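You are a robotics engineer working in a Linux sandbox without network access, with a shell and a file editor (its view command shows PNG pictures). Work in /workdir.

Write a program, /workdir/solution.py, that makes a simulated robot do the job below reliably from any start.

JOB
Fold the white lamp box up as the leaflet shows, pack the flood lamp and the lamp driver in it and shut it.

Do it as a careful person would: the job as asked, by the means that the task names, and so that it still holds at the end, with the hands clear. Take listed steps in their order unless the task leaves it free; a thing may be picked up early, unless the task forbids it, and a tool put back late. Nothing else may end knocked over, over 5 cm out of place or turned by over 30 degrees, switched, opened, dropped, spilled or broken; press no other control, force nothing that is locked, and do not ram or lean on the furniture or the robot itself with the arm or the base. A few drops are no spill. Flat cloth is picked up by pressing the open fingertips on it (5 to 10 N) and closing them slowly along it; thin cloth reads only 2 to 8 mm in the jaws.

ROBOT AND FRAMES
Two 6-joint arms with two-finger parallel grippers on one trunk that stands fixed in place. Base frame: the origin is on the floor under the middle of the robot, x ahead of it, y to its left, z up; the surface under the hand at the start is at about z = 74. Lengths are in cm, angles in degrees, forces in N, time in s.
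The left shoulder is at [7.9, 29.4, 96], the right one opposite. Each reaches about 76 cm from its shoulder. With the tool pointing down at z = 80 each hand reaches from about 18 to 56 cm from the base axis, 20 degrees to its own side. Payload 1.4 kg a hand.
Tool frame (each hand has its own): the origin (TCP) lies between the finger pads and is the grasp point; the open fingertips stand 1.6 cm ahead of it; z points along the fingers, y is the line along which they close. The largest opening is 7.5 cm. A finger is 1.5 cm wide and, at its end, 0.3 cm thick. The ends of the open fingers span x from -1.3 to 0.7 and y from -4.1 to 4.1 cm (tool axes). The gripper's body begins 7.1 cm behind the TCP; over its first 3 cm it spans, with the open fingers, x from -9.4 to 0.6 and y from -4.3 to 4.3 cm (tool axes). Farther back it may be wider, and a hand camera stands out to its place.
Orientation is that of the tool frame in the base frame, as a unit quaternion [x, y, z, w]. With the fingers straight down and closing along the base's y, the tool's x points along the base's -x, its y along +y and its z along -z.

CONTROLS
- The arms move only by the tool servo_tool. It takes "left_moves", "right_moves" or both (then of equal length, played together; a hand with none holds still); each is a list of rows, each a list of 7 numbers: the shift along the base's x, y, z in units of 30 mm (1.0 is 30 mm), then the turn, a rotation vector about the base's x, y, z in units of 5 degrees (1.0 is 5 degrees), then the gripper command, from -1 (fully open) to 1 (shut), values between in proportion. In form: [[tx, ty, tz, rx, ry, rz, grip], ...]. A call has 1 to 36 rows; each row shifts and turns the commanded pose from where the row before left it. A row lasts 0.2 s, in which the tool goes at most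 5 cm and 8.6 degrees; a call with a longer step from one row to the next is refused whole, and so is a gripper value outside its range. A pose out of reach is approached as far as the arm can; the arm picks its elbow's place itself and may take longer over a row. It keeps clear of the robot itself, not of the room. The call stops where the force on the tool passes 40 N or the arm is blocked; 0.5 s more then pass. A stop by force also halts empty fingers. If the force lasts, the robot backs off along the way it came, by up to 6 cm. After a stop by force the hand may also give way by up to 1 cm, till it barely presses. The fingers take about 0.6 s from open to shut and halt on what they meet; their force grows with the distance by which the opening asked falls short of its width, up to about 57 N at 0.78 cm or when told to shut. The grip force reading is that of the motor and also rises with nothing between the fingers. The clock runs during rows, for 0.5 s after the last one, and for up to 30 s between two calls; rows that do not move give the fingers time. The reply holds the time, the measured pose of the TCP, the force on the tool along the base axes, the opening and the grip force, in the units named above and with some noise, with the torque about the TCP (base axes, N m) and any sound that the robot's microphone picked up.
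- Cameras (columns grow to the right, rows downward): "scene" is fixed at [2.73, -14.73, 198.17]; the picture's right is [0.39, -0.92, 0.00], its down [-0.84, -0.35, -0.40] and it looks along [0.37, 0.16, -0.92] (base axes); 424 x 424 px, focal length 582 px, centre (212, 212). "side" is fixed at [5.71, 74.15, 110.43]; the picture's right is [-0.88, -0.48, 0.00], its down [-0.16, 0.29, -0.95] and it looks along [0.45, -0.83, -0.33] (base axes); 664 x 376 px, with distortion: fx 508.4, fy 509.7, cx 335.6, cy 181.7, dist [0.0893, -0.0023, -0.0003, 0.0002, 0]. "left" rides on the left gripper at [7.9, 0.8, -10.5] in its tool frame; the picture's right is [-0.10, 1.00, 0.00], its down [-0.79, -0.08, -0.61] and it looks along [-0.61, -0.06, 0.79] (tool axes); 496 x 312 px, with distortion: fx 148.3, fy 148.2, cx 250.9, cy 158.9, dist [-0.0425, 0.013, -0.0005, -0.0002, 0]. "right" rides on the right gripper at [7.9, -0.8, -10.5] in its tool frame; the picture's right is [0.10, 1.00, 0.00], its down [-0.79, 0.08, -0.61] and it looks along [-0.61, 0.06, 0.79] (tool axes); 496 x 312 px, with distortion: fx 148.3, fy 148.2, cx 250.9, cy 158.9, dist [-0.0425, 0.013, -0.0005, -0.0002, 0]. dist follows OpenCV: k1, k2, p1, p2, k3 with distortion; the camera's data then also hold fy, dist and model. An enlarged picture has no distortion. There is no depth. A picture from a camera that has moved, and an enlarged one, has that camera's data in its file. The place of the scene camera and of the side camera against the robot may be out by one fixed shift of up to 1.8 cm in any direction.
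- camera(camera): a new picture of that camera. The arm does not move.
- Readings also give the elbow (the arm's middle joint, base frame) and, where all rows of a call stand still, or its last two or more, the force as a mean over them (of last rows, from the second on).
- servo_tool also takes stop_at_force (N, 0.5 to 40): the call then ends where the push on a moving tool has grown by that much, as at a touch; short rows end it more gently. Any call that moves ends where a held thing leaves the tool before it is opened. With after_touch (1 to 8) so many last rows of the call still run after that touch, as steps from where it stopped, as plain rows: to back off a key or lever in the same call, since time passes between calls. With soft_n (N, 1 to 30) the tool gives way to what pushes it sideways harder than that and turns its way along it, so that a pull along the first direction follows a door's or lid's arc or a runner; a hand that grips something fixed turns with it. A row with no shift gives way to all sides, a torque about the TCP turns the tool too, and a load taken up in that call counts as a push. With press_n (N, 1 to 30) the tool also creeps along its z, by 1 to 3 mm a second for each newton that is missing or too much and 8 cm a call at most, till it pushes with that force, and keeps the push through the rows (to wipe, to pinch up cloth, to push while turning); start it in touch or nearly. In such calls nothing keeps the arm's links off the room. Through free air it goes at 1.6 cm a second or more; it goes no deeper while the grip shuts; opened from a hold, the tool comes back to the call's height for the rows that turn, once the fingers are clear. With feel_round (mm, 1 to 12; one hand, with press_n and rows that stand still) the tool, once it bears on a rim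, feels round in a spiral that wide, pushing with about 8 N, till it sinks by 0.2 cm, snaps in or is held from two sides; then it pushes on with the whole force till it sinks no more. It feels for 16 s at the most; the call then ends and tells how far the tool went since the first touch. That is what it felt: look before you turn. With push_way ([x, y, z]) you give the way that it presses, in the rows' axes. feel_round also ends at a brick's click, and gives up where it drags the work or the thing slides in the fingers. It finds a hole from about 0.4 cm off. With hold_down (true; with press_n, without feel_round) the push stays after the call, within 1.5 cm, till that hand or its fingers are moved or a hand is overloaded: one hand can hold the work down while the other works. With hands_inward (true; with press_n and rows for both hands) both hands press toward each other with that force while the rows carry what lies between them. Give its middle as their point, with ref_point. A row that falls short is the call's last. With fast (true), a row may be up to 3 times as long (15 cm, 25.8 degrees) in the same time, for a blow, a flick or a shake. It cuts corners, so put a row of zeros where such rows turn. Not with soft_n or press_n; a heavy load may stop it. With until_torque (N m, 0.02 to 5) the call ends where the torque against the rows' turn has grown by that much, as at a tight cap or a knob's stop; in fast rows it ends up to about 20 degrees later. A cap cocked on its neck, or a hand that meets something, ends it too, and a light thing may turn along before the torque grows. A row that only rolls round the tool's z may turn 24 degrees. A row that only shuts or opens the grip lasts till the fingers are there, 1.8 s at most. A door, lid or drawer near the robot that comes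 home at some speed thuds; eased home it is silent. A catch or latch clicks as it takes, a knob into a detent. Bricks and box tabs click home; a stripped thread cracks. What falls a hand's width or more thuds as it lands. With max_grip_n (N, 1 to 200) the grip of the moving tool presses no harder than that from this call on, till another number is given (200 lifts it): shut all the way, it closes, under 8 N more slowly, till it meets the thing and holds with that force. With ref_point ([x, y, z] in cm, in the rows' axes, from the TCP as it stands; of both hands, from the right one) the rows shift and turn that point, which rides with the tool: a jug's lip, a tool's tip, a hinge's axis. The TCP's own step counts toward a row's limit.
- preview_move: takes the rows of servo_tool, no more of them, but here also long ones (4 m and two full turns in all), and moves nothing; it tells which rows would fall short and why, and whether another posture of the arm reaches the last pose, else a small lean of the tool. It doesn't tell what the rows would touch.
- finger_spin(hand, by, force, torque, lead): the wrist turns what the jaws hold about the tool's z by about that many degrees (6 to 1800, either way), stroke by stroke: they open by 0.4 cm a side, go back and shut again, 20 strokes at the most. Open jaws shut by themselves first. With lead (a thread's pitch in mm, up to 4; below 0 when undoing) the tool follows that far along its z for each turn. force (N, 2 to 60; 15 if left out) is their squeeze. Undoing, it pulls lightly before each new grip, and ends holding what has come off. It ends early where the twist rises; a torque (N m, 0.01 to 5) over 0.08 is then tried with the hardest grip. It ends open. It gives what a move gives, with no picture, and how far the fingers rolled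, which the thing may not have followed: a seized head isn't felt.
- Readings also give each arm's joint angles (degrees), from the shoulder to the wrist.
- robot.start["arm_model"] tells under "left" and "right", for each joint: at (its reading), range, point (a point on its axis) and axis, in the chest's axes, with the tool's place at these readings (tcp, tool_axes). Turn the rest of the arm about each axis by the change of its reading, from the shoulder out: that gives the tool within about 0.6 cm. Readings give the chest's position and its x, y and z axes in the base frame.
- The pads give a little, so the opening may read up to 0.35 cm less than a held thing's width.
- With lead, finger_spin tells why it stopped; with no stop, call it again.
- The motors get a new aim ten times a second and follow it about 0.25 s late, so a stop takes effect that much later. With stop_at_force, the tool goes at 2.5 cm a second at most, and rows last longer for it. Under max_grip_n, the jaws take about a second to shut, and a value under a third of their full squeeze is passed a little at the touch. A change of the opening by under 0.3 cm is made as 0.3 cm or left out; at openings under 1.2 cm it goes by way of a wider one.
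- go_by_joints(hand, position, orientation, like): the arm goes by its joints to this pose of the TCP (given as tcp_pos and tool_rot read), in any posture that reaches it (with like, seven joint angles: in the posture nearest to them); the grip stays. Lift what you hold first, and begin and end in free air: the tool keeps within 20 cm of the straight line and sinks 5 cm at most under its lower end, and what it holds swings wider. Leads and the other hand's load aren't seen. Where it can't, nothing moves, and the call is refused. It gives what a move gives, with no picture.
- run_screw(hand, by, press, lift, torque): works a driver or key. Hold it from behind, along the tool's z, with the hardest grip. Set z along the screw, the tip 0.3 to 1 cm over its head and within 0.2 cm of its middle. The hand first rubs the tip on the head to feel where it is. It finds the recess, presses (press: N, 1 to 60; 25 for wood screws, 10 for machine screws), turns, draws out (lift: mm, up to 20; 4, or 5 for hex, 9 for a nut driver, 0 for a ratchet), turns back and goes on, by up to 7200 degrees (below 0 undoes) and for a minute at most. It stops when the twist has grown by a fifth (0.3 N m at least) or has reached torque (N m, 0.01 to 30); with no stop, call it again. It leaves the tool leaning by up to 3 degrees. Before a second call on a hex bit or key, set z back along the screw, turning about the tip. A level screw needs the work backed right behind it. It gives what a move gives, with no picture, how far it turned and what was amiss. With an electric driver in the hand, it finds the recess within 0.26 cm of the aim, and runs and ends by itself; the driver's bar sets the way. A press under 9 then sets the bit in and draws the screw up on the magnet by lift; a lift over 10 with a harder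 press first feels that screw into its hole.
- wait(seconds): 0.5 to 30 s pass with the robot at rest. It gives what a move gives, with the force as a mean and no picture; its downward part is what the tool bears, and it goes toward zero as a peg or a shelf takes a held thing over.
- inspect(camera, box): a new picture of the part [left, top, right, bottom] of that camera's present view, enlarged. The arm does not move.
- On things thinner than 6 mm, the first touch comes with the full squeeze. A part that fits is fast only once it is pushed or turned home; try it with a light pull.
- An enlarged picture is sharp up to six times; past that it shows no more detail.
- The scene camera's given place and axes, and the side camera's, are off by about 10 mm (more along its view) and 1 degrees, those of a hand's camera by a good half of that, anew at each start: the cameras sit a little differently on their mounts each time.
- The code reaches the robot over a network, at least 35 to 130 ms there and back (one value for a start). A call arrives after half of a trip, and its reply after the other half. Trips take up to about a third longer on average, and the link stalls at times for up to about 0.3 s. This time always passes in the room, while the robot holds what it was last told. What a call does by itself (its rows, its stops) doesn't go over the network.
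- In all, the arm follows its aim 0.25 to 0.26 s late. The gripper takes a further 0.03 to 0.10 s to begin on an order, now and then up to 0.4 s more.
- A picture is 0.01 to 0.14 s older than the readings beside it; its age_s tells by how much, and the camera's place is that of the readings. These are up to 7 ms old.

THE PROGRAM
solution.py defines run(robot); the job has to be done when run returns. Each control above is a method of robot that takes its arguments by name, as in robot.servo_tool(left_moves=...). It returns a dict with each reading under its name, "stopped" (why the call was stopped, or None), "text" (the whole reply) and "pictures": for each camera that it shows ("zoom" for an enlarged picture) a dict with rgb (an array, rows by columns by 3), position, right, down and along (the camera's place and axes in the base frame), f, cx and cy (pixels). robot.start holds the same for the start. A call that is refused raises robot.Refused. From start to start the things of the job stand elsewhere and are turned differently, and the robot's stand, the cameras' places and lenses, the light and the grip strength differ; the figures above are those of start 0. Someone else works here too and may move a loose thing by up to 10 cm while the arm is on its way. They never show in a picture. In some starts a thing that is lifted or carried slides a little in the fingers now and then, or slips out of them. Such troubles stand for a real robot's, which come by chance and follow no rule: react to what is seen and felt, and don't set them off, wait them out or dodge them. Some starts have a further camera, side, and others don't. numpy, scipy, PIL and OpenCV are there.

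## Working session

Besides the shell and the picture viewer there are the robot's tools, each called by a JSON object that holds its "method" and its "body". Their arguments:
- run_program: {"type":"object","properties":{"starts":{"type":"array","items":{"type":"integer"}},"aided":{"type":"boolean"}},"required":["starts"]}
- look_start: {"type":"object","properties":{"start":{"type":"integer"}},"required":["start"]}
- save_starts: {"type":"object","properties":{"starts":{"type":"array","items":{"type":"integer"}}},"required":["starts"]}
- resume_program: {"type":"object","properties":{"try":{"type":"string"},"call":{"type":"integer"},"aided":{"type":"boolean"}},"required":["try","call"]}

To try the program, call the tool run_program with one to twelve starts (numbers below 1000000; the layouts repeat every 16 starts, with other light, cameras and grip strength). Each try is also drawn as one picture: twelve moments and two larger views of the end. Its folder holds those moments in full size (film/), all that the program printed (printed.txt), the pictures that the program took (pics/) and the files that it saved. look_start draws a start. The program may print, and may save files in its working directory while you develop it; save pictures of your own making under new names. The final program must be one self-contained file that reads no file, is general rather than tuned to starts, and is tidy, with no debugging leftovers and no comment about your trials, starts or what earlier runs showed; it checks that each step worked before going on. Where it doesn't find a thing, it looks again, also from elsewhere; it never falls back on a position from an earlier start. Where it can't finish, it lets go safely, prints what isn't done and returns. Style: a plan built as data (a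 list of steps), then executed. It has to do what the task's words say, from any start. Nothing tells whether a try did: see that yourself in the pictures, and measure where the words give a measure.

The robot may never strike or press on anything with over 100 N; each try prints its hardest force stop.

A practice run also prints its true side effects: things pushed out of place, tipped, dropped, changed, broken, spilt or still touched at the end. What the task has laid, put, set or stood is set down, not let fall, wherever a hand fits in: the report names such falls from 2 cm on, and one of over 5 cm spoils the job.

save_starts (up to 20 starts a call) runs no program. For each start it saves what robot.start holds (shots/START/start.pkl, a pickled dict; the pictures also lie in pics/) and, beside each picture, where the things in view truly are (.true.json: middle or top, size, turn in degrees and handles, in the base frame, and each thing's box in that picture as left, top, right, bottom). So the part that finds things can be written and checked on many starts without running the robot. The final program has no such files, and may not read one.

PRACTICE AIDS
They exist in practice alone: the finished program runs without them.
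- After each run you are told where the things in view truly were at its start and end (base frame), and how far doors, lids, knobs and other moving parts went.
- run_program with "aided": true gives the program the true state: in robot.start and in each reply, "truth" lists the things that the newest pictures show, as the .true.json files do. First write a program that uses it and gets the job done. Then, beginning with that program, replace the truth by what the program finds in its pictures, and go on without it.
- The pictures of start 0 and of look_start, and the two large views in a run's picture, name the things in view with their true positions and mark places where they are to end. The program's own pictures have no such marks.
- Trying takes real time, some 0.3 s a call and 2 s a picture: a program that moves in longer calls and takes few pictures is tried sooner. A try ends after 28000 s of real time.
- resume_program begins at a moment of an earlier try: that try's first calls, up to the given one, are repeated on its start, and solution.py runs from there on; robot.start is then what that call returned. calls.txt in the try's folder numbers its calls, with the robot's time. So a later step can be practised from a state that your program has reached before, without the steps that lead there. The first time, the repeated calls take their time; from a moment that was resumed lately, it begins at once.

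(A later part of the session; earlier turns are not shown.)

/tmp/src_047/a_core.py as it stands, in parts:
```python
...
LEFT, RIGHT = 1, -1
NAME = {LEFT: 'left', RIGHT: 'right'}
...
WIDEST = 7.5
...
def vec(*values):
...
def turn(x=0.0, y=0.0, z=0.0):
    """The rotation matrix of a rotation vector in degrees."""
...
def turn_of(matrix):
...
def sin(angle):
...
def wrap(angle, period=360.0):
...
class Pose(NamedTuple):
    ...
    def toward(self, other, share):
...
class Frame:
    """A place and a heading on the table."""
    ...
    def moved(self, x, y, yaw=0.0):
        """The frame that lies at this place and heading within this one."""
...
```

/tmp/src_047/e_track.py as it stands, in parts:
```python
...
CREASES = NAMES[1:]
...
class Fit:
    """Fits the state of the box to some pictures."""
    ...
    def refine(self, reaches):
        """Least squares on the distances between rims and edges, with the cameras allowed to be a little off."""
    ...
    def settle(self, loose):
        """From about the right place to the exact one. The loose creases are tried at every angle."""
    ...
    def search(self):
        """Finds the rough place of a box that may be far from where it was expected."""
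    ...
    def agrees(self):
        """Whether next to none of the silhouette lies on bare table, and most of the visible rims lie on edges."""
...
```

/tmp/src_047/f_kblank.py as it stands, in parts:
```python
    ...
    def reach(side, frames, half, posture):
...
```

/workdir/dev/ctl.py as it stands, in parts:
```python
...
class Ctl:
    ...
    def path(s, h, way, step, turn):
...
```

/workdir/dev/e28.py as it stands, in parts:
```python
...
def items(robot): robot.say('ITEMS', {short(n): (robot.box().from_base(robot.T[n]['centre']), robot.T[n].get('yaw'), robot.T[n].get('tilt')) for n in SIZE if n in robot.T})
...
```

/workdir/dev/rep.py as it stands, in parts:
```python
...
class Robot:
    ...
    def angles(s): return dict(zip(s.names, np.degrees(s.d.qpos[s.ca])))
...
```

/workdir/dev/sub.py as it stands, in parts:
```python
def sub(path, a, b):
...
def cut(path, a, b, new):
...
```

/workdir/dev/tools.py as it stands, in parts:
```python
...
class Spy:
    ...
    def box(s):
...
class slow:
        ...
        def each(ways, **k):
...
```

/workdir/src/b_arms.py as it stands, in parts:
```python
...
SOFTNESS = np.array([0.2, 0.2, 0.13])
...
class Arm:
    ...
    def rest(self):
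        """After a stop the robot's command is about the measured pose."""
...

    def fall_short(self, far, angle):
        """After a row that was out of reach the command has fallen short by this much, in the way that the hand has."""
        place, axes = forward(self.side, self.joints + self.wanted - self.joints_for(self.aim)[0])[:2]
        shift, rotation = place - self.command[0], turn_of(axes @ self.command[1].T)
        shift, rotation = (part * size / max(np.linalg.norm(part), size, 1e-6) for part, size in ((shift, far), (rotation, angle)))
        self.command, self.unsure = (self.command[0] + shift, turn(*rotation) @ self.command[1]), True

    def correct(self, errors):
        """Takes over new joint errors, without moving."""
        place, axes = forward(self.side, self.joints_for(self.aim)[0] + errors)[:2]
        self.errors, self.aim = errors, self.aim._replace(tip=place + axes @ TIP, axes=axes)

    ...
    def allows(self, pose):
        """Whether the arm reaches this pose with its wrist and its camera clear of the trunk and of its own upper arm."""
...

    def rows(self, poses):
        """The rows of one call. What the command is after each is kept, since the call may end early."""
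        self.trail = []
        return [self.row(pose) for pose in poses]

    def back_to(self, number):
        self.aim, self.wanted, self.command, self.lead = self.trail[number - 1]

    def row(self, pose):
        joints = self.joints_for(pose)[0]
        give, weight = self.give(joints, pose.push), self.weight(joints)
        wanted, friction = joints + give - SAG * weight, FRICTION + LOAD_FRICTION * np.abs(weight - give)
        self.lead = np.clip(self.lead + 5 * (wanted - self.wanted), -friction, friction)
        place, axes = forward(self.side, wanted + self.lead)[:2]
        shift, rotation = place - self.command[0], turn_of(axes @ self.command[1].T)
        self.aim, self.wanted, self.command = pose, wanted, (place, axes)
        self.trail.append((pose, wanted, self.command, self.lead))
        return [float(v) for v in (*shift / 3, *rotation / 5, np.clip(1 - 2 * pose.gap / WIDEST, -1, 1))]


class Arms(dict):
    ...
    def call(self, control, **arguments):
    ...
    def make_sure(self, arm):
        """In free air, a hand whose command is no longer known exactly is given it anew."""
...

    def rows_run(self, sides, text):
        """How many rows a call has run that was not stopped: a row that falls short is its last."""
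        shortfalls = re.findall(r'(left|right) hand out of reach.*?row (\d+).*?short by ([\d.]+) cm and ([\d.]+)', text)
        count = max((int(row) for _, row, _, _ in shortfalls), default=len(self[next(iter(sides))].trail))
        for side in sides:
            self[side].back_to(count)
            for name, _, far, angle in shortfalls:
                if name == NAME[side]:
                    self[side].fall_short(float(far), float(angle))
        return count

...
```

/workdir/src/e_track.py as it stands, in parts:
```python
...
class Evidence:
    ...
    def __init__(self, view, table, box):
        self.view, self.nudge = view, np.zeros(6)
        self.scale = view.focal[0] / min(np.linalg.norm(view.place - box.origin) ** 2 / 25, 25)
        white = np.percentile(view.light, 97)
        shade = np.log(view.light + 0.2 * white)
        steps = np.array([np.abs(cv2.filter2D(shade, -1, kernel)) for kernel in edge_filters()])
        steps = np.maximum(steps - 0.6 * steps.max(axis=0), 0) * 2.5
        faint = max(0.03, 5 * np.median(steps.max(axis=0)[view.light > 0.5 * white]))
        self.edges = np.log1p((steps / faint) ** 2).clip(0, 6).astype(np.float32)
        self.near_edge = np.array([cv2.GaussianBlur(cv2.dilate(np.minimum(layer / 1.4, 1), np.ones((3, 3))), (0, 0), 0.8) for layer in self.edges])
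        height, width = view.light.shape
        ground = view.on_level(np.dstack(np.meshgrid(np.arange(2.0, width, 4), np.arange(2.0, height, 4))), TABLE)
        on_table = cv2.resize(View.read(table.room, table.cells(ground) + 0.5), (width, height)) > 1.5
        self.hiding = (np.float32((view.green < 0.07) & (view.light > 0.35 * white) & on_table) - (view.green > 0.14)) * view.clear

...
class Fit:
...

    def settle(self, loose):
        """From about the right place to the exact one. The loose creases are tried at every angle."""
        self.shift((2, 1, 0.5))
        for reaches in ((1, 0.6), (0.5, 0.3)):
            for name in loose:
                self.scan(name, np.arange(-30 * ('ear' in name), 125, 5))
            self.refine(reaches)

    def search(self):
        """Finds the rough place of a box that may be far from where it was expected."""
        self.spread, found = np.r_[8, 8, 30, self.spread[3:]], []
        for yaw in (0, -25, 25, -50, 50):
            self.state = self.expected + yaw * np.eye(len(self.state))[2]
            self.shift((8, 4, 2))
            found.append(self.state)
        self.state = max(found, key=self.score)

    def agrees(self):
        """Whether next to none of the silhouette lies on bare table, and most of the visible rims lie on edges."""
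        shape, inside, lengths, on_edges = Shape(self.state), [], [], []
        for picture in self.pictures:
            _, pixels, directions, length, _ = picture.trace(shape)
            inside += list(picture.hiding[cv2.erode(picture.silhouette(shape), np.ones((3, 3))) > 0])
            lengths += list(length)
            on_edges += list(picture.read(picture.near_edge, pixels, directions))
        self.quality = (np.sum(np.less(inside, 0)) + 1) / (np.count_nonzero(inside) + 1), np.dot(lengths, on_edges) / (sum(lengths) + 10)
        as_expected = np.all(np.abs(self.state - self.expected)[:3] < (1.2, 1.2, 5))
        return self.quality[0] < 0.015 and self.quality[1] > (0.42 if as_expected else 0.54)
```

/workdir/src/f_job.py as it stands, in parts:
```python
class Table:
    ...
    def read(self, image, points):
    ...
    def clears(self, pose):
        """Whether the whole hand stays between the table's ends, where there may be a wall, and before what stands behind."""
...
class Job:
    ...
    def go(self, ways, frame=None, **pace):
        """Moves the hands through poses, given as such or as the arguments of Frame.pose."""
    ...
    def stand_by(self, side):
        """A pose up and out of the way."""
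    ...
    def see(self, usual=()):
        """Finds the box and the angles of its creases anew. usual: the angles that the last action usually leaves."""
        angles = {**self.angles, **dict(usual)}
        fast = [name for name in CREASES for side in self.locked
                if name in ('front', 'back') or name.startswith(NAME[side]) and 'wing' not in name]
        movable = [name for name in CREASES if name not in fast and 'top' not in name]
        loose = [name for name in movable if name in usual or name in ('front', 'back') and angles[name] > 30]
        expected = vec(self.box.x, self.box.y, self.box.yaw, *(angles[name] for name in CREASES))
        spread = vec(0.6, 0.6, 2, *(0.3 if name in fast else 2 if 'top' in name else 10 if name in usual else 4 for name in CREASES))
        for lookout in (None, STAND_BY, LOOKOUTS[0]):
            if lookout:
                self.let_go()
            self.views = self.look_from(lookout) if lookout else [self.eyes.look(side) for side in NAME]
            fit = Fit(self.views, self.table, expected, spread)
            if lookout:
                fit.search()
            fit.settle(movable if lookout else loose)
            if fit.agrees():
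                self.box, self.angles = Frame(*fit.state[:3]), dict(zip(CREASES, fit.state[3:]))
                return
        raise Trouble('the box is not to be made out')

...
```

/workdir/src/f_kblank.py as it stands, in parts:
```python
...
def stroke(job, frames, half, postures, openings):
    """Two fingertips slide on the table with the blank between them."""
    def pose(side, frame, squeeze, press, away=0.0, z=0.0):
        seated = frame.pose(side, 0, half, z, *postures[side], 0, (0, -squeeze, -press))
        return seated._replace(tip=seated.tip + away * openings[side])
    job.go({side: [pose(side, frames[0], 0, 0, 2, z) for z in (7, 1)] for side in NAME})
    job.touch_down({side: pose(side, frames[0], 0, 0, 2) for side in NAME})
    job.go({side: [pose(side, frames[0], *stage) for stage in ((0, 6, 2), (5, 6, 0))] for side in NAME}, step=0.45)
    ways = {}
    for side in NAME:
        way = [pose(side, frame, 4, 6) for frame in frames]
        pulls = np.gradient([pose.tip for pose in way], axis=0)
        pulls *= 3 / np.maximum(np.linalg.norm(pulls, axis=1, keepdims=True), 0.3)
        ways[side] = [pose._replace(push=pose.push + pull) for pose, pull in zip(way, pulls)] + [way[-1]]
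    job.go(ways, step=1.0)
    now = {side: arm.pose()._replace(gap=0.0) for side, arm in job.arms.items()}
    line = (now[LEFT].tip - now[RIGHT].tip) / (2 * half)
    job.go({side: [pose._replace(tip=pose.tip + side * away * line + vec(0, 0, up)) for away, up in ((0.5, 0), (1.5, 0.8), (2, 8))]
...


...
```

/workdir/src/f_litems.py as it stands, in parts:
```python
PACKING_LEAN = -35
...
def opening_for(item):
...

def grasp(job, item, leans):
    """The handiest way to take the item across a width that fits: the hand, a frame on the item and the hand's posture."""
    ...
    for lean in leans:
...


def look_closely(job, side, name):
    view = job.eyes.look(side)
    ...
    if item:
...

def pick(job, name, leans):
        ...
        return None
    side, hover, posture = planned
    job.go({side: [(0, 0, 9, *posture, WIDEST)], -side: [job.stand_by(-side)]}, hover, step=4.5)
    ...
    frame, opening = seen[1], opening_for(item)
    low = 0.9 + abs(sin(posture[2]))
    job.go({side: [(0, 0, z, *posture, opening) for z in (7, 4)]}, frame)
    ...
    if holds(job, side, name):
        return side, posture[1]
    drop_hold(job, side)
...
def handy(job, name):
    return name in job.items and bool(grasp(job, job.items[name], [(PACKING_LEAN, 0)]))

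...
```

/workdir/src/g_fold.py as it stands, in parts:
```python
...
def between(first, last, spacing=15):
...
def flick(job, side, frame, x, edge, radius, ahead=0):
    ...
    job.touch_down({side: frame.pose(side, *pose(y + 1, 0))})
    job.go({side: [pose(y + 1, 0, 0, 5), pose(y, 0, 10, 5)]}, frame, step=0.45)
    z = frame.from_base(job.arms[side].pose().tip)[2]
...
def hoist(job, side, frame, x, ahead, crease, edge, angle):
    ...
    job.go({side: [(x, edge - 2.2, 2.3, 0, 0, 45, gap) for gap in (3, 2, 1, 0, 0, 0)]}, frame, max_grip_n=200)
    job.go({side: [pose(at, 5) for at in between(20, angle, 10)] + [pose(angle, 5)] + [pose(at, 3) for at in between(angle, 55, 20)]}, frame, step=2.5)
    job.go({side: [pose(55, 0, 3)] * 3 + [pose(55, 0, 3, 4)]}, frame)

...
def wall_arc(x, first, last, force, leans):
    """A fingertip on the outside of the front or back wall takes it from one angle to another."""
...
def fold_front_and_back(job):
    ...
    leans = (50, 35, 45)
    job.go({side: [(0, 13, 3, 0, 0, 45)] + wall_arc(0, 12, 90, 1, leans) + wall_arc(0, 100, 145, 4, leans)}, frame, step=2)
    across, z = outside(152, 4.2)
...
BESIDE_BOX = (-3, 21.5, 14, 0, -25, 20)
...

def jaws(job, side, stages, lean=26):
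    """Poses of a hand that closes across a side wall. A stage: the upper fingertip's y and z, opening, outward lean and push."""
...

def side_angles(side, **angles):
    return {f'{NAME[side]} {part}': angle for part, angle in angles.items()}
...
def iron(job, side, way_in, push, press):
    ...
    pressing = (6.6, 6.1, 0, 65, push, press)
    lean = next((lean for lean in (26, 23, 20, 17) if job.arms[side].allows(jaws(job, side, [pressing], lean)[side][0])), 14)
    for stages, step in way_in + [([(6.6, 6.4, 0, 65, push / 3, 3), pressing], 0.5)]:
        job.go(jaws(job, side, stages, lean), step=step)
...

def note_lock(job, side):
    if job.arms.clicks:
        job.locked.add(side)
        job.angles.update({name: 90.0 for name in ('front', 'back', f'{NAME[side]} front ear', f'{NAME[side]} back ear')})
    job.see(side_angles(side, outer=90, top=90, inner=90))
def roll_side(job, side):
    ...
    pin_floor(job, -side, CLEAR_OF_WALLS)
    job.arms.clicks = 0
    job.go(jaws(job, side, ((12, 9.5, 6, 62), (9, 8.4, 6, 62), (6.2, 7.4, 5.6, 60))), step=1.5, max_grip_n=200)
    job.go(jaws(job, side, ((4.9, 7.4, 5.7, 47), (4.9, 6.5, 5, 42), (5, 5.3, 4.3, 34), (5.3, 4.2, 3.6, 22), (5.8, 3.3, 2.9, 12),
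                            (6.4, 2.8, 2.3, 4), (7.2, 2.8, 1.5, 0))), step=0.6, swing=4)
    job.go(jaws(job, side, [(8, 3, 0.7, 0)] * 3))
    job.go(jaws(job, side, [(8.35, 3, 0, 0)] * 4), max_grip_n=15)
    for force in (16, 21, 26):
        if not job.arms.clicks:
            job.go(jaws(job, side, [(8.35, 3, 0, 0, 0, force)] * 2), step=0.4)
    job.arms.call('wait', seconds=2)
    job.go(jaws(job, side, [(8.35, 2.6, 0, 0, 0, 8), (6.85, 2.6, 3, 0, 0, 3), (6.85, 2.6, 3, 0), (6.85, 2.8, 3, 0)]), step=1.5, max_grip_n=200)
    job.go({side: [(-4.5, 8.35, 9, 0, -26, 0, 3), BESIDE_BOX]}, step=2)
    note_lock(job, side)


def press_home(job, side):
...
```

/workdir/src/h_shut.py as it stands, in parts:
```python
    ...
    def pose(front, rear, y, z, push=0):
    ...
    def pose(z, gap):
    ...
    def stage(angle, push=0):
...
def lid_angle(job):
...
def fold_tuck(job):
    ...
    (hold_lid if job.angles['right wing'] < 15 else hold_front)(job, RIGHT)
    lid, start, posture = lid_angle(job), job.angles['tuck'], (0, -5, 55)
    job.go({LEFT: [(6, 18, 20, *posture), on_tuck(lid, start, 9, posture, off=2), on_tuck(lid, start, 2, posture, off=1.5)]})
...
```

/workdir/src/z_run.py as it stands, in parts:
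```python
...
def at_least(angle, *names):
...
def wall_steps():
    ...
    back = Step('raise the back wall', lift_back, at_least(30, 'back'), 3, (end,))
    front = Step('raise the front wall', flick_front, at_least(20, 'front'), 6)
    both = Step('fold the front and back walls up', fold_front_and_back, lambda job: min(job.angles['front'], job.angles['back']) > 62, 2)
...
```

```bash
cd /workdir && python dev/lg.py 051_start69 168 256 | grep -v "SAW.*[0-9] 0\.00./0\...\s*$"
```

```text
169:348s r[-5.8 -2.7 8. ] l[-10.7 22.2 16.1] box 39.5 0.2 -8 t0 front=86 back=84 tuck=3 lfe=94 lbe=94 rfe=90 rbe=84 ro=48 rt=48 ri=45
170:350s r[-5.3 -2.4 4.2] box 39.1 0.4 -8 t0 front=89
171:355s r[-4.5 -4.1 9.4]e[0.1 0.6 0.4] box 38.3 0.3 1 t0 front=91
172:357s r[-3.8 -17.4 13. ] 
174:357s DO 18 roll the right side wall over the ears 
175:363s l[-1.4 4.2 4.6]e[-0.4 0.5 -0.4] r[-2.9 -21.4 14. ] 
176:364s l[-0.5 3.9 0.9] 
177:366s l[-0.7 4. -0. ]F[1 -3 12] 
180:370s r[-1.4 -7.7 5. ] rbe=87 ro=76
181:375s r[-1.6 -7.7 2.9] box 38.3 0.3 0 t0 rbe=89 ro=89 rt=84 ri=84
182:376s TEXT stopped in row 3 (right hand): the held thing left the tool; the commanded pose is now the measured one 
183:378s l[-0.8 4.1 -0.1]F[1 -2 15] rt=74 ri=107
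183:378s r[-1.5 -8.1 3. ] 
184:379s r[-1.5 -8.2 3. ] 
185:381s r[-1.8 -8.4 2.8]F[1 0 15] 
186:382s r[-2. -8.6 2.7]F[1 1 19] rt=76 ri=105
187:384s TEXT heard: click 
187:384s r[-2.1 -8.6 2.5]e[-0.4 -0.3 -0.5]F[1 0 21] back=87 rt=90 ri=90
189:388s r[-1.5 -8.4 3.1] ri=88
190:391s r[-2.9 -21.7 14.1] 
192:391s CP after 19 
192:391s DO 22 lift the end of the left side wall 
193:396s l[-3.5 21.8 13.5]e[-0.7 0.3 -0.5] 
196:401s r[-0.8 -3.8 4.9] l[-3.4 21.6 13.8] 
197:402s r[-0.5 -3.7 1. ] 
198:404s r[-0.7 -4. 0. ]F[1 2 13] 
201:407s l[-2.9 22.7 0.6] 
202:409s l[-2.7 22.6 -0.3]F[0 2 10] 
203:412s l[-2.2 21.1 -0.1]e[0.3 -0.5 -0.1]F[-2 14 0] 
204:414s l[-2.4 16.3 4.8] lt=10 li=72
205:416s l[-2.2 24. 4.7] lt=0 li=33
207:416s DO 23 raise the left side wall 
208:419s l[-2.3 19.1 2.3] 
209:420s l[-1.9 18.6 2.8]e[0.1 -0.5 0.5]F[0 1 3] li=42
210:424s l[-2.4 15.2 8.8] box 37.9 0.5 2 t3 lt=2 li=22 lo=44
211:426s l[-1.4 17.1 12.6]e[0.6 -0. 0.4] box 37.9 0.4 2 t0 li=19
213:426s DO 24 crease the top of the left side wall 
214:430s l[-2. 15.2 4. ] lo=41
215:432s l[-1.5 6.5 7.5]e[0.2 -0.1 0.5] lt=12 li=56 lo=90
216:435s l[-1.9 6.4 5.1]e[-0.2 -0.2 -1. ]F[3 -1 18] lfe=90 lbe=89 lt=93 li=28 lo=88
218:441s l[-2. 11.1 8.7] lt=57 li=44 lo=50
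220:441s DO 25 roll the left side wall over the ears 
221:445s l[-1.5 7.8 5. ] lo=82
222:449s l[-1.6 7.8 2.7] back=89 lt=87 li=81 lo=90
223:451s TEXT stopped in row 3 (left hand): the held thing left the tool; the commanded pose is now the measured one 
224:452s r[-0.9 -4. 0. ]e[-0.5 -0.1 -0.2]F[0 1 17] front=89 lt=72 li=106
224:452s l[-1.5 8.2 2.9] 
225:453s l[-1.6 8.2 2.9] li=108
226:455s l[-2. 8.3 2.7]F[2 -1 11] 
227:456s TEXT left hand out of reach, approached as far as the arm can: row 2 (row 2: the arm would meet the robot's body; short by 1.2 cm and 2.0 degrees) 
228:457s TEXT left hand out of reach, approached as far as the arm can: row 1 (row 1: the arm would meet the robot's body; short by 0.7 cm and 2.0 degrees) 
228:457s l[-2. 8.4 2.6]F[2 -1 14] 
229:458s TEXT left hand out of reach, approached as far as the arm can: row 1 (row 1: the arm would meet the robot's body; short by 1.7 cm and 4.0 degrees) 
230:458s TEXT left hand out of reach, approached as far as the arm can: row 1 (row 1: the arm would meet the robot's body; short by 2.0 cm and 4.0 degrees) 
231:459s TEXT left hand out of reach, approached as far as the arm can: row 1 (row 1: the arm would meet the robot's body; short by 1.1 cm and 2.0 degrees) 
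231:459s l[-2. 8.4 2.6]F[3 -2 14] 
233:463s l[0.3 7.1 4. ]e[2.1 -1.1 1.2] lt=63 li=78 lo=88
234:466s l[-1.1 20.4 15.2]e[2. -1. 1.2] 
236:466s DO 25 roll the left side wall over the ears 
238:471s l[-1.4 7.7 5.2] lt=53 li=60 lo=84
239:476s l[-1.7 7.8 2.8] lt=80 li=90 lo=89
240:477s l[-1.6 8.3 2.9]F[3 -2 -3] lt=74 li=106
241:478s l[-1.6 8.3 2.9] 
242:480s l[-2. 8.4 2.6]F[1 -1 12] 
243:481s TEXT left hand out of reach, approached as far as the arm can: row 2 (row 2: the arm would meet the robot's body; short by 0.8 cm and 2.0 degrees) 
244:482s TEXT left hand out of reach, approached as far as the arm can: row 1 (row 1: the arm would meet the robot's body; short by 0.5 cm and 1.0 degrees) 
244:482s l[-2.2 8.4 2.5]e[-0.5 0.1 -0.5]F[2 -2 13] 
245:483s TEXT left hand out of reach, approached as far as the arm can: row 1 (row 1: the arm would meet the robot's body; short by 1.5 cm and 3.0 degrees) 
246:484s TEXT left hand out of reach, approached as far as the arm can: row 1 (row 1: the arm would meet the robot's body; short by 1.9 cm and 4.0 degrees) 
247:485s TEXT left hand out of reach, approached as far as the arm can: row 1 (row 1: the arm would meet the robot's body; short by 0.9 cm and 2.0 degrees) 
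247:485s l[-2.1 8.4 2.5]e[-0.4 0.1 -0.5]F[3 -2 15] 
249:489s l[0.2 7.4 4.1]e[2. -0.9 1.3] lt=77 li=102
250:492s l[-1.4 20.9 15.1]e[1.6 -0.5 1.1] 
252:492s DO 26 lock the left side wall 
254:497s l[-1.7 6.3 8.1] 
255:500s TEXT heard: click 
255:500s l[-2.3 6.9 5.1]e[-0.6 0.2 -1. ]F[0 0 22] lt=97 li=84
```

```bash
cd /workdir && python dev/lg.py 051_start66 242 275;  python dev/lg.py 051_start78 15 45; for r in runs/051_*; do python dev/lg.py ${r:5} | awk '/DO 3 /{p=1;n=0} /DO 4 /{p=0} p{n++; if(n==4||n==5) print}' | cut -c1-150; done
```

```text
242:461s l[-8.2 23.4 16. ] r[-5.1 -24.7 16.1] box 39.0 0.5 -4 t0 front=89 back=89 tuck=-4 lfe=89 lbe=90 lo=90 lt=95 li=84 rfe=89 rbe=89 ro=90 rt=95 ri=85
244:461s SAW (38.7,0.1,-3.9) err -0.4 -0.3 0.3 lw+5 0.001/0.70 
245:463s r[3.4 -33. 8.3]e[-1.1 -0.1 -0.7] l[-8.3 23.4 16.1] 
249:465s r[3.6 -33.4 3.5]e[-0.9 -0.1 -0.5] 
250:466s r[4.6 -33.4 1. ] 
251:470s r[4.6 -33.5 2.8] 
252:473s r[4.8 -33.5 10.3] 
252:473s DO 28 pack the lamp driver 
253:474s l[-8.2 23.4 16.1]F[-3 0 -1] r[-4.5 -24.2 16.1]e[0.5 0.3 0.1] 
255:474s SAW (38.8,0.2,-3.9) err -0.3 -0.3 0.2 0.000/0.69 
256:477s r[4.3 -33.3 8.8] l[-8.3 23.3 16.1] 
258:477s DO 28 pack the lamp driver 
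259:479s l[-8.3 23.3 16.1] r[-4.2 -24.3 16.1]e[0.9 0.2 0.1] 
261:479s SAW (38.8,0.2,-3.9) err -0.3 -0.3 0.3 0.001/0.71 
262:481s r[1.4 -28.5 8.7]e[-0.8 -0.1 -0.3] l[-8.3 23.3 16.1] 
265:482s r[1.3 -28.4 3.5]e[-0.8 0. -0.5] 
266:484s r[2.3 -28.3 1. ] 
267:487s r[2.1 -28.3 2.6] 
268:490s r[-0.4 -3.6 8.8] 
269:492s r[0.1 -3.9 3. ] 
270:493s r[0.5 -3.5 1.5]F[0 -1 3] 
271:496s r[-0.1 -3.6 4.3] box 39.0 0.3 -4 t0 
272:497s r[-1.3 -2.7 11. ]e[0.6 0.8 1. ] 
274:500s l[-8.2 23.3 16.1] r[-4.5 -24.5 16. ]e[0.7 0. 0. ] 
15:12s blank (36.7,-0.0,-32.6) true (36.7,-0.6,-34.0) edge 23.0 goal (35.0,4.0,-88.0) 7 {'ld': ('(36.2,-26.8,-14.4)', [35.5, -28.2, 74.9]), 'fl': ('(47.5,22.6,71.6)', [47.8, 21.9, 75.2])} 
15:12s DO 1 set the lamp driver aside 
16:16s r[13.9 -22.9 9. ] l[-17.1 17.6 16.2] box 36.7 -0.6 -34 t0 
19:17s r[13.7 -24.1 3.7]e[-0.9 0.1 -0.3] 
20:18s r[14.3 -23.8 0.9] 
21:22s r[14.7 -23.5 2.8] 
22:24s r[14.9 -23.2 10.3]e[0.7 0.2 0.3] 
22:24s DO 1 set the lamp driver aside 
23:25s r[14.2 -23.9 8.9] l[-17.3 17.6 16.1] 
25:25s DO 1 set the lamp driver aside 
26:27s l[-17.3 17.6 16.1] r[9.4 -22.1 16.2]e[0.7 0.3 0.2] 
27:28s l[-13.1 11.5 20.4] r[5.1 -16.8 20.5]e[0. 0.1 0.5] 
30:30s r[5.1 -24.2 9.1]e[-0.6 -0.2 0.1] l[-17.1 17.7 16. ] 
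33:31s r[5.6 -24.1 3.9] 
34:32s r[5.8 -24. 0.9] 
35:36s r[6. -23.8 2.8] 
36:38s r[21.8 -25.6 2.6] 
37:38s r[21.4 -25.9 2.7] 
38:40s r[21.5 -25.7 1.6]e[-0. -0.3 0.8]F[-2 0 6] 
39:42s r[21. -26. 4.] 
40:43s r[20.2 -26.7 10.5]e[0.4 -0.4 0.5] 
40:43s DO 2 set the flood lamp aside 
41:45s l[-3.6 24.7 8.8] r[8.6 -22.9 16.2] 
44:46s l[-4. 24.5 3.6]e[-0.8 -0.1 -0.4] 
45:48s l[-3.4 25. 0.9] 
40:56s l[20.9 8.7 -0.3]e[-1.1 -0.3 -0.3]F[-1 6 6] r[-11.1 0.4 -0.2]e[-0.5 -0.2 -0.2]F[-3 -8 9] 
41:61s l[3.8 19.9 -0.1]e[0.8 -0.4 -0.1]F[-2 4 2] r[-22.1 0.6 -0.2]e[-0.1 0.5 -0.2]F[0 -4 3] box 35.0 -4.1 85 t0 
29:39s l[21.5 8.7 -0.2]e[-0.8 0.6 -0.2]F[1 8 8] r[-11. 0.2 -0.2]F[-3 -3 7] 
30:45s l[15. 27.1 -0.1]e[1.2 -0.7 -0.1]F[0 4 1] r[-3.6 1.4 -0.3]e[0.2 0.7 -0.3]F[0 0 5] box 41.5 -3.6 80 t0 
37:55s l[20.8 8.6 -0.3]e[-0.9 -0.7 -0.3]F[-2 4 5] r[-10.5 0.2 -0.2]F[-2 -3 8] 
38:58s l[19.3 11.2 -0.2]e[1.8 -0.7 -0.2]F[0 3 0] r[-10.5 0.3 -0.2]e[0.1 0.6 -0.2]F[1 -4 3] box 40.6 -3.7 85 t0 
29:34s l[21.2 7.8 -0.3]F[-2 8 5] r[-5.2 -13.4 -0.2]F[-3 -7 6] box 36.5 -1.6 39 t0 
30:40s l[7.6 20.6 -0.1]e[2.3 0.8 -0.1]F[-2 5 2] r[2.9 -13. -0.2]F[2 -2 7] box 33.9 -3.0 82 t0 
29:34s l[21.4 7.6 -0.2]F[3 5 1] r[-5.4 -13.6 -0.2]F[-3 -7 11] box 31.7 3.7 24 t0 
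30:40s l[1.7 15.3 -0.2]e[1.2 0.2 -0.2]F[-2 4 2] r[6.9 -18.2 -0.2]e[-0.9 -0.4 -0.2]F[0 -4 6] box 32.2 -3.4 83 t0 
29:36s l[21.9 8.4 -0.1]e[-0.3 0.6 -0.1]F[-2 8 8] r[-4.4 -13. -0.2]e[0.6 1.2 -0.2]F[0 -5 2] box 38.1 -16.8 44 t0 
30:43s l[17.5 32.2 0.1]e[0.8 0.1 0.1]F[-2 5 5] r[11.6 -1.7 -0.2]F[2 -3 6] box 34.4 -4.4 85 t0 
41:54s l[-10.2 0.5 -0. ]e[-0.1 -0.7 -0. ]F[5 4 3] r[20.7 8.4 -0.2]e[1.1 0.1 -0.2]F[-4 -6 6] box 43.9 7.3 -144 t0 
42:59s l[2.9 -10.4 0.1]e[0.5 0.2 0.1]F[-1 3 5] r[17.4 18. -0.3]e[-2.8 0.9 -0.3]F[-1 -2 6] box 34.2 3.6 -96 t0 
29:40s l[-5.7 13.9 -0.2]F[-3 8 6] r[20.6 -7.4 -0.2]e[-0.8 0.8 -0.2]F[3 -5 4] box 24.9 -7.1 -21 t0 
30:47s l[11.8 24.7 -0.6]e[-2.5 0.7 -0.6]F[0 4 5] r[7.9 -9. -0. ]e[1.2 -1. -0. ]F[-3 -6 2] box 32.6 3.5 -78 t0 
37:59s l[-10. -0.4 -0.3]e[-0.3 -0.7 -0.3]F[-2 6 6] r[21.1 -8.5 -0.2]e[-0.8 0.4 -0.2]F[-2 -6 5] box 32.7 3.4 -78 t0 
38:60s l[-10.2 4.1 -0.3]e[0.5 -0.7 -0.3]F[3 3 8] r[19.4 -9. -0.1]F[-2 -2 4] box 35.4 4.2 -88 t0 
40:51s l[20.1 7.4 -0.1]e[-1. -1.2 -0.1]F[-1 6 3] r[-6. -13.8 -0.2]e[-0.1 -0.5 -0.2]F[-4 -7 5] box 35.2 7.4 32 t0 
41:58s l[0.1 12.4 0. ]e[0.7 0.3 0. ]F[-4 4 4] r[0.7 -21.5 -0.2]e[-0.1 0.5 -0.2]F[4 -4 8] box 34.4 -3.2 83 t0 
40:54s l[-11. -0.5 -0.1]e[-0.5 0.2 -0.1]F[-1 7 4] r[20.4 -8.5 -0.2]e[-0.9 1.1 -0.2]F[-2 -4 5] box 43.0 -16.4 -76 t0 
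42:63s l[-32.5 -0.7 -0.1]F[-1 5 4] r[-2.5 -14.1 -0. ]e[0.8 0.2 -0. ]F[-1 -2 4] box 35.8 3.9 -86 t0 
54:66s l[-5.5 13.5 -0.2]F[-3 7 6] r[21. -7.7 -0.2]e[-0.5 0.4 -0.2]F[0 -7 6] box 36.8 -0.9 -34 t0 
55:72s l[4.4 14.6 -0.3]F[0 3 7] r[3.5 -19.3 -0.2]e[1.3 -0.3 -0.2]F[-2 -5 4] box 35.4 2.8 -86 t0 
29:37s l[-4.9 13.4 -0.2]e[0.7 -0.3 -0.2]F[-4 7 5] r[21.4 -7.9 -0.1]F[5 -6 4] box 37.4 -2.2 -28 t0 
31:45s l[4. 14.1 -0.2]e[0.3 -0.9 -0.2]F[3 -1 9] r[-1.9 -19.5 0. ]F[-3 -4 0] box 33.6 2.8 -88 t0 
```

```bash
cd /workdir && cp -r src /tmp/src_051 && python - <<'E'
exec(open('dev/sub.py').read())
# arms
cut('src/b_arms.py','    def fall_short(','    def correct(','')
cut('src/b_arms.py','    def rows(self, poses):','    def row(self, pose):','''    def rows(self, poses):
        """The rows of one call. What the command is after each is kept, since the call may end early."""
        self.trail = [(self.aim, self.wanted, self.command, self.lead)]
        return [self.row(pose) for pose in poses]

    def back_to(self, number, far=0.0, angle=0.0):
        """The call has ended with this row, which may have fallen short by some way and angle."""
        self.aim, self.wanted, (place, axes), self.lead = self.trail[number]
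        place_before, axes_before = self.trail[number - 1][2]
        shift, rotation = (part * size / (np.linalg.norm(part) + 1e-6)
                           for part, size in ((place_before - place, far), (turn_of(axes_before @ axes.T), angle)))
        self.command, self.unsure = (place + shift, turn(*rotation) @ axes), self.unsure or far + angle > 0

''')
cut('src/b_arms.py','    def rows_run(','','''    def paths(self, ways, step, swing):
        """The ways, in steps that are short enough for one row each. The hands pass their n-th poses together."""
        paths = {side: [self[side].aim] for side in ways}
        for k in range(max(map(len, ways.values()))):
            legs = {side: (paths[side][-1], way[min(k, len(way) - 1)]) for side, way in ways.items()}
            count = int(np.ceil(max(max(np.linalg.norm(b.tip - a.tip + (b.push - a.push) * SOFTNESS) / step,
                                        np.linalg.norm(turn_of(b.axes @ a.axes.T)) / swing, 0.1) for a, b in legs.values()) - 1e-6))
            for side, (a, b) in legs.items():
                paths[side] += [a.toward(b, n / count) for n in range(1, count + 1)]
        return {side: path[1:] for side, path in paths.items()}

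    def halt(self, moving):
        """A stop ends the push of both hands; one that only holds the work takes its push up again."""
        holds = {side: [arm.aim] for side, arm in self.items() if side not in moving and arm.aim.push.any()}
        for arm in self.values():
            arm.rest()
        if holds:
            self.move(holds, step=1.0)

    def move(self, ways, step=3.5, swing=7.0, carrying=False, **options):
        """ways: for each side a list of poses. Returns whether the hands got through them.

        The move goes on after a row that falls a little short, after a jolt to the other hand, and after
        card has slid out from between the fingers.
        """
        for side in ways:
            self.make_sure(self[side])
        stops = 0
        while all(ways.values()):
            paths = self.paths(ways, step, swing)
            rows = {NAME[side] + '_moves': self[side].rows(path[:36]) for side, path in paths.items()}
            every = np.array(sum(rows.values(), []))
            long_rows = np.linalg.norm(every[:, :3], axis=1).max() > 1.65 or np.linalg.norm(every[:, 3:6], axis=1).max() > 1.7
            text = self.call('servo_tool', **rows, **options, **({'fast': True} if long_rows else {}))
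            done = len(every) // len(rows)
            if self.reading['stopped']:
                self.halt(ways)
                stops, stop = stops + 1, re.search(r'stopped in row (\\d+) \\((left|right) hand\\)(.*left the tool)?', text)
                if carrying or stops > 3 or not stop or stop[2] + '_moves' in rows and not stop[3]:
                    return False
                done = int(stop[1]) - 1
            else:
                short = {name: (int(row), float(far), float(angle)) for name, row, far, angle
                         in re.findall(r'(left|right) hand out of reach.*?row (\\d+).*?short by ([\\d.]+) cm and ([\\d.]+)', text)}
                done = max((row for row, _, _ in short.values()), default=done)
                for side in ways:
                    self[side].back_to(done, *short.get(NAME[side], ())[1:])
                if any(far > 4 or angle > 12 for _, far, angle in short.values()):
                    for side in ways:
                        self[side].rest()
                    return False
            ways = {side: path[done:] for side, path in paths.items()}
        return True
''')
# grasp
cut('src/f_litems.py','def grasp(','def look_closely(','''def ways_round(item, heading):
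    """Frames on the item in which the jaws close across a width that fits, those nearest to this heading first."""
    frames = [item.frame.moved(0, 0, yaw) for yaw in (0, 90, 180, 270) if item.size[1 - yaw // 90 % 2] < 6]
    return sorted(frames, key=lambda frame: abs(wrap(frame.yaw - heading)))


def can_take(job, side, item, frame, lean, slack=0.0):
    """Whether the hand can come down on the item in this way, even if that lies a little elsewhere."""
    frames = (Frame(frame.x + slack * ahead, frame.y, frame.yaw + slack * yaw) for ahead, yaw in ((-1, -5), (-1, 5), (1, 0)))
    poses = (frame.pose(side, 0, 0, z, 0, *lean, opening_for(item)) for frame in frames for z in (0, 9))
    return all(job.arms[side].allows(pose) and job.table.clears(pose) for pose in poses)


def grasp(job, item, leans, slacks=(1, 0.3, 0)):
    """The handiest way to take the item: the hand, a frame on the item and the hand's lean."""
    side = LEFT if item.frame.y > 0 else RIGHT
    return next(((side, frame, lean) for slack in slacks for lean in leans for frame in ways_round(item, -25 * side)
                 if can_take(job, side, item, frame, lean, slack)), None)


''')
cut('src/f_litems.py','    side, hover, posture = planned','    low = 0.9','''    side, hover, lean = planned
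    posture = (0, *lean)
    job.go({side: [job.stand_by(side), (0, 0, 9, *posture, WIDEST)], -side: [job.stand_by(-side)]}, hover, step=4.5)
    item = look_closely(job, side, name)
    frame = item and ways_round(item, hover.yaw)[0]
    if not item or np.linalg.norm(frame.origin - hover.origin) > 3 or not can_take(job, side, item, frame, lean):
        return None
    opening = opening_for(item)
''')
sub('src/f_litems.py','abs(sin(posture[2]))','abs(sin(lean[1]))')
sub('src/f_litems.py','return side, posture[1]','return side, lean[0]')
sub('src/f_litems.py','bool(grasp(job, job.items[name], [(PACKING_LEAN, 0)]))','bool(grasp(job, job.items[name], [(PACKING_LEAN, 0)], [1]))')
# flick, hoist, front
sub('src/g_fold.py','job.go({side: [pose(y + 1, 0, 0, 5), pose(y, 0, 10, 5)]}, frame, step=0.45)','job.go({side: [pose(y + 1, 0.7), pose(y + 1, 0), pose(y + 1, 0, 0, 5), pose(y, 0, 10, 5)]}, frame, step=0.45)')
sub('src/g_fold.py','''[pose(at, 3) for at in between(angle, 55, 20)]}, frame, step=2.5)
    job.go({side: [pose(55, 0, 3)] * 3 + [pose(55, 0, 3, 4)]}, frame)''','''[pose(at, 3) for at in between(angle, 55, 20)]}, frame, step=2.5)
    job.go({side: [pose(55, 0, 0, -1)] * 2 + [pose(55, 0, 3, -1)] * 3 + [pose(55, 0, 3, 4)]}, frame)''')
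sub('src/g_fold.py','[(0, 13, 3, 0, 0, 45)] + wall_arc(0, 12, 90, 1, leans)','[(0, 14, 4, 0, 0, 45), (0, 12.7, 0.8, 0, 0, 50)] + wall_arc(0, 13, 90, 1, leans)')
sub('src/z_run.py',"at_least(20, 'front'), 6)","at_least(24, 'front'), 6)")
sub('src/f_kblank.py','''job.go({side: [pose(side, frames[0], *stage) for stage in ((0, 6, 2), (5, 6, 0))]''','''job.go({side: [pose(side, frames[0], *stage) for stage in ((0, 0, 2, 0.7), (0, 0, 2), (0, 6, 2), (5, 6, 0))]''')
# side walls
sub('src/g_fold.py','def jaws(job, side, stages, lean=26):','def jaws(job, side, stages, lean):')
sub('src/g_fold.py','''def side_angles(''','''def lean_for(job, side, hardest):
    """How far the hand leans away from the lid: as far as the robot's trunk allows in the hardest stage."""
    return next((lean for lean in (26, 23, 20, 17) if job.arms[side].allows(jaws(job, side, [hardest], lean)[side][0])), 14)


def side_angles(''')
sub('src/g_fold.py','''    lean = next((lean for lean in (26, 23, 20, 17) if job.arms[side].allows(jaws(job, side, [pressing], lean)[side][0])), 14)
    for stages''','''    lean = lean_for(job, side, pressing)
    for stages''')
cut('src/g_fold.py','''    job.arms.clicks = 0
    job.go(jaws(job, side, ((12, 9.5''','''    note_lock(job, side)


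def press_home''','''    job.arms.clicks = 0
    lean = lean_for(job, side, (8.35, 3, 0, 0, 0, 26))
    way = partial(jaws, job, side, lean=lean)
    job.go(way(((12, 9.5, 6, 62), (9, 8.4, 6, 62), (6.2, 7.4, 5.6, 60))), step=1.5, max_grip_n=200)
    job.go(way(((4.9, 7.4, 5.7, 47), (4.9, 6.5, 5, 42), (5, 5.3, 4.3, 34), (5.3, 4.2, 3.6, 22), (5.8, 3.3, 2.9, 12),
                (6.4, 2.8, 2.3, 4), (7.2, 2.8, 1.5, 0))), step=0.6, swing=4)
    job.go(way([(8, 3, 0.7, 0)] * 3))
    job.go(way([(8.35, 3, 0, 0)] * 4), max_grip_n=15)
    for force in (16, 21, 26):
        if not job.arms.clicks:
            job.go(way([(8.35, 3, 0, 0, 0, force)] * 2), step=0.4)
    job.arms.call('wait', seconds=2)
    job.go(way([(8.35, 2.6, 0, 0, 0, 8), (6.85, 2.6, 3, 0, 0, 3), (6.85, 2.6, 3, 0), (6.85, 2.8, 3, 0)]), step=1.5, max_grip_n=200)
    job.go({side: [(-4.5, 8.35, 9, 0, -lean, 0, 3), BESIDE_BOX]}, step=2)
''')
sub('src/h_shut.py',"lid, start, posture = lid_angle(job), job.angles['tuck'], (0, -5, 55)","lid, start, posture = lid_angle(job), max(job.angles['tuck'] - 15, -3), (0, -5, 55)")
# tracker
sub('src/e_track.py','''        self.hiding = (np.float32((view.green < 0.07) & (view.light > 0.35 * white) & on_table) - (view.green > 0.14)) * view.clear''','''        green = view.green - np.median(view.green[view.light > 0.8 * white])
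        self.hiding = (np.float32((green < 0.05) & (view.light > 0.35 * white) & on_table) - (green > 0.12)) * view.clear''')
cut('src/e_track.py','    def settle(','    def search(','''    def settle(self, starts, loose):
        """From states that are about in the right place to the exact one. The loose creases are tried at every angle."""
        def scan():
            for name in loose:
                self.scan(name, np.arange(-30 * ('ear' in name), 125, 5))
        found = []
        for self.state in starts:
            self.shift((2, 1, 0.5))
            scan()
            found.append(self.state)
        self.state = max(found, key=self.score)
        self.refine((1, 0.6))
        scan()
        self.refine((0.5, 0.3))

''')
cut('src/e_track.py','    def search(','    def agrees(','''    def search(self, start):
        """The rough state of a box that may be far from where it was expected."""
        self.spread, found = np.r_[8, 8, 30, self.spread[3:]], []
        for yaw in (0, -25, 25, -50, 50):
            self.state = start + yaw * np.eye(len(start))[2]
            self.shift((8, 4, 2))
            found.append(self.state)
        return max(found, key=self.score)

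''')
cut('src/f_job.py',"        expected = vec(self.box.x","        spread = vec(0.6",'''        states = [vec(self.box.x, self.box.y, self.box.yaw, *(known[name] for name in CREASES)) for known in [angles] + [self.angles] * bool(usual)]
''')
sub('src/f_job.py','''            fit = Fit(self.views, self.table, expected, spread)
            if lookout:
                fit.search()
            fit.settle(movable if lookout else loose)
''','''            fit = Fit(self.views, self.table, states[0], spread)
            fit.settle([fit.search(state) for state in states] if lookout else states, movable if lookout else loose)
''')
E
export OMP_NUM_THREADS=1; time python dev/ts.py '051_*' | grep -v 'rw:1[56]'
```

```text
051_64 213 step 23 F [-0.2 -0.3 -0.3] lfe:97-11 0.004/0.67 
051_64 255 step 27   [-0.8 -0.1 -0. ] tuck:-1+14 0.002/0.76 
051_64 258 step 28   [-0.8 -0.1 -0.1] tuck:-1+16 0.002/0.76 
051_64 272 step 28   [-0.7 -0.1 -0.1] tuck:-1+17 0.002/0.76 
051_64 277 step 29   [0.1 0.2 0.3] tuck:-1+17 0.001/0.56 
051_64 284 step 29 F [0.  0.1 0.2] tuck:-1+14 0.002/0.72 
051_65 226 step 27   [-0.7  0.   0.3] tuck:3+9 0.002/0.80 
051_65 240 step 27   [-0.9 -0.   0.4] tuck:-2+17 0.003/0.79 
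051_65 243 step 28   [-0.8 -0.1  0.5] tuck:-2+18 0.003/0.79 
051_65 257 step 28   [-0.7 -0.2  0.7] tuck:-2+18 0.003/0.79 
051_65 262 step 29   [-0.1  0.3  0.6] tuck:-2+18 0.003/0.58 
051_65 269 step 29 F [-0.   0.2  1.6] tuck:-2+17 0.004/0.73 
051_65 275 step 30 F [-0.2  0.4  0.9] rw:-1+8 0.004/0.75 
051_66 140 step 13 F [-0.2  0.3  0.1] lid:-0-9 0.000/0.67 
051_67 85 step 7   [-0.5  0.  -0.1] back:165-67 lbe:-67+34 rbe:-67+36 0.165/0.55 REJECTED
051_67 94 step 7   [-0.4 -0.  -0.1] back:167-66 lbe:-75+38 rbe:-75+39 0.177/0.59 REJECTED
051_67 103 step 7 F [ -2.3 -10.9  -0.2] back:167-52 front:17+70 lfe:1-15 lbe:-76+62 rfe:0-14 rbe:-76+62 0.121/0.44 REJECTED
051_69 75 step 6   [-0.5  0.1  0.8] lfe:1-20 lbe:0-24 0.002/0.81 
051_69 82 step 6 F [-0.6 -0.1  1.3] lfe:1-18 lbe:0-22 0.001/0.72 
051_69 93 step 7 F [-0.5  0.2 -0. ] front:79+9 lfe:-12-10 0.000/0.81 
051_69 213 step 23 F [-0.3 -0.2  0.3] lfe:94-10 0.001/0.73 
051_69 236 step 25 F [-0.2 -0.3  0.2] lo:88-38 li:78-34 0.002/0.72 
051_69 252 step 25 F [-0.2 -0.2  0.3] li:101+9 0.001/0.71 
051_69 279 step 27   [-1.1 -0.   0.6] tuck:-2+12 0.001/0.75 
051_69 282 step 28   [-0.8 -0.1  0.7] tuck:-2+12 0.001/0.77 
051_75 94 step 7 F [-0.1  0.2 -0.3] front:79+10 0.000/0.83 
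051_77 252 step 27   [-0.8  0.1 -0.4] tuck:-0+12 0.001/0.74 
051_77 255 step 28   [-0.8  0.1 -0.1] tuck:-0+14 0.001/0.76 
051_77 269 step 28   [-0.9  0.  -0.2] tuck:-0+15 0.003/0.76 
051_77 274 step 29   [-0.4  0.2 -0.5] tuck:-0+15 0.001/0.61 
051_77 281 step 29 F [-0.4  0.1  0.5] tuck:-0+14 0.002/0.76 
051_78 272 step 27   [-0.7 -0.  -0.2] tuck:-1+12 0.001/0.77 
051_78 275 step 28   [-0.6 -0.  -0.1] tuck:-1+12 0.001/0.79 
051_78 291 step 28   [-0.4  0.  -0.1] tuck:-1+10 0.000/0.80 
051_78 296 step 29   [-0.2  0.2 -0.3] tuck:-1+12 0.001/0.56 
051_78 303 step 29 F [-0.2  0.1  0. ] tuck:-1+9 0.003/0.75 
051_79 184 step 23 F [-0.1 -0.2 -0.5] lfe:97-13 0.002/0.72 
341 rms [0.3 0.2 0.6] {'back': np.float64(1.0), 'front': np.float64(1.4), 'lid': np.float64(1.9), 'tuck': np.float64(4.2), 'lfe': np.float64(3.0), 'lbe': np.float64(2.2), 'lw': np.float64(2.2), 'lo': np.float64(2.5), 'lt': np.float64(0.0), 'li': np.float64(2.4), 'rfe': np.float64(1.4), 'rbe': np.float64(1.8), 'rw': np.float64(11.7), 'ro': np.float64(1.4), 'rt': np.float64(0.0), 'ri': np.float64(1.5)} 1.3s
real	3m40.542s
user	7m11.456s
sys	0m1.944s
```

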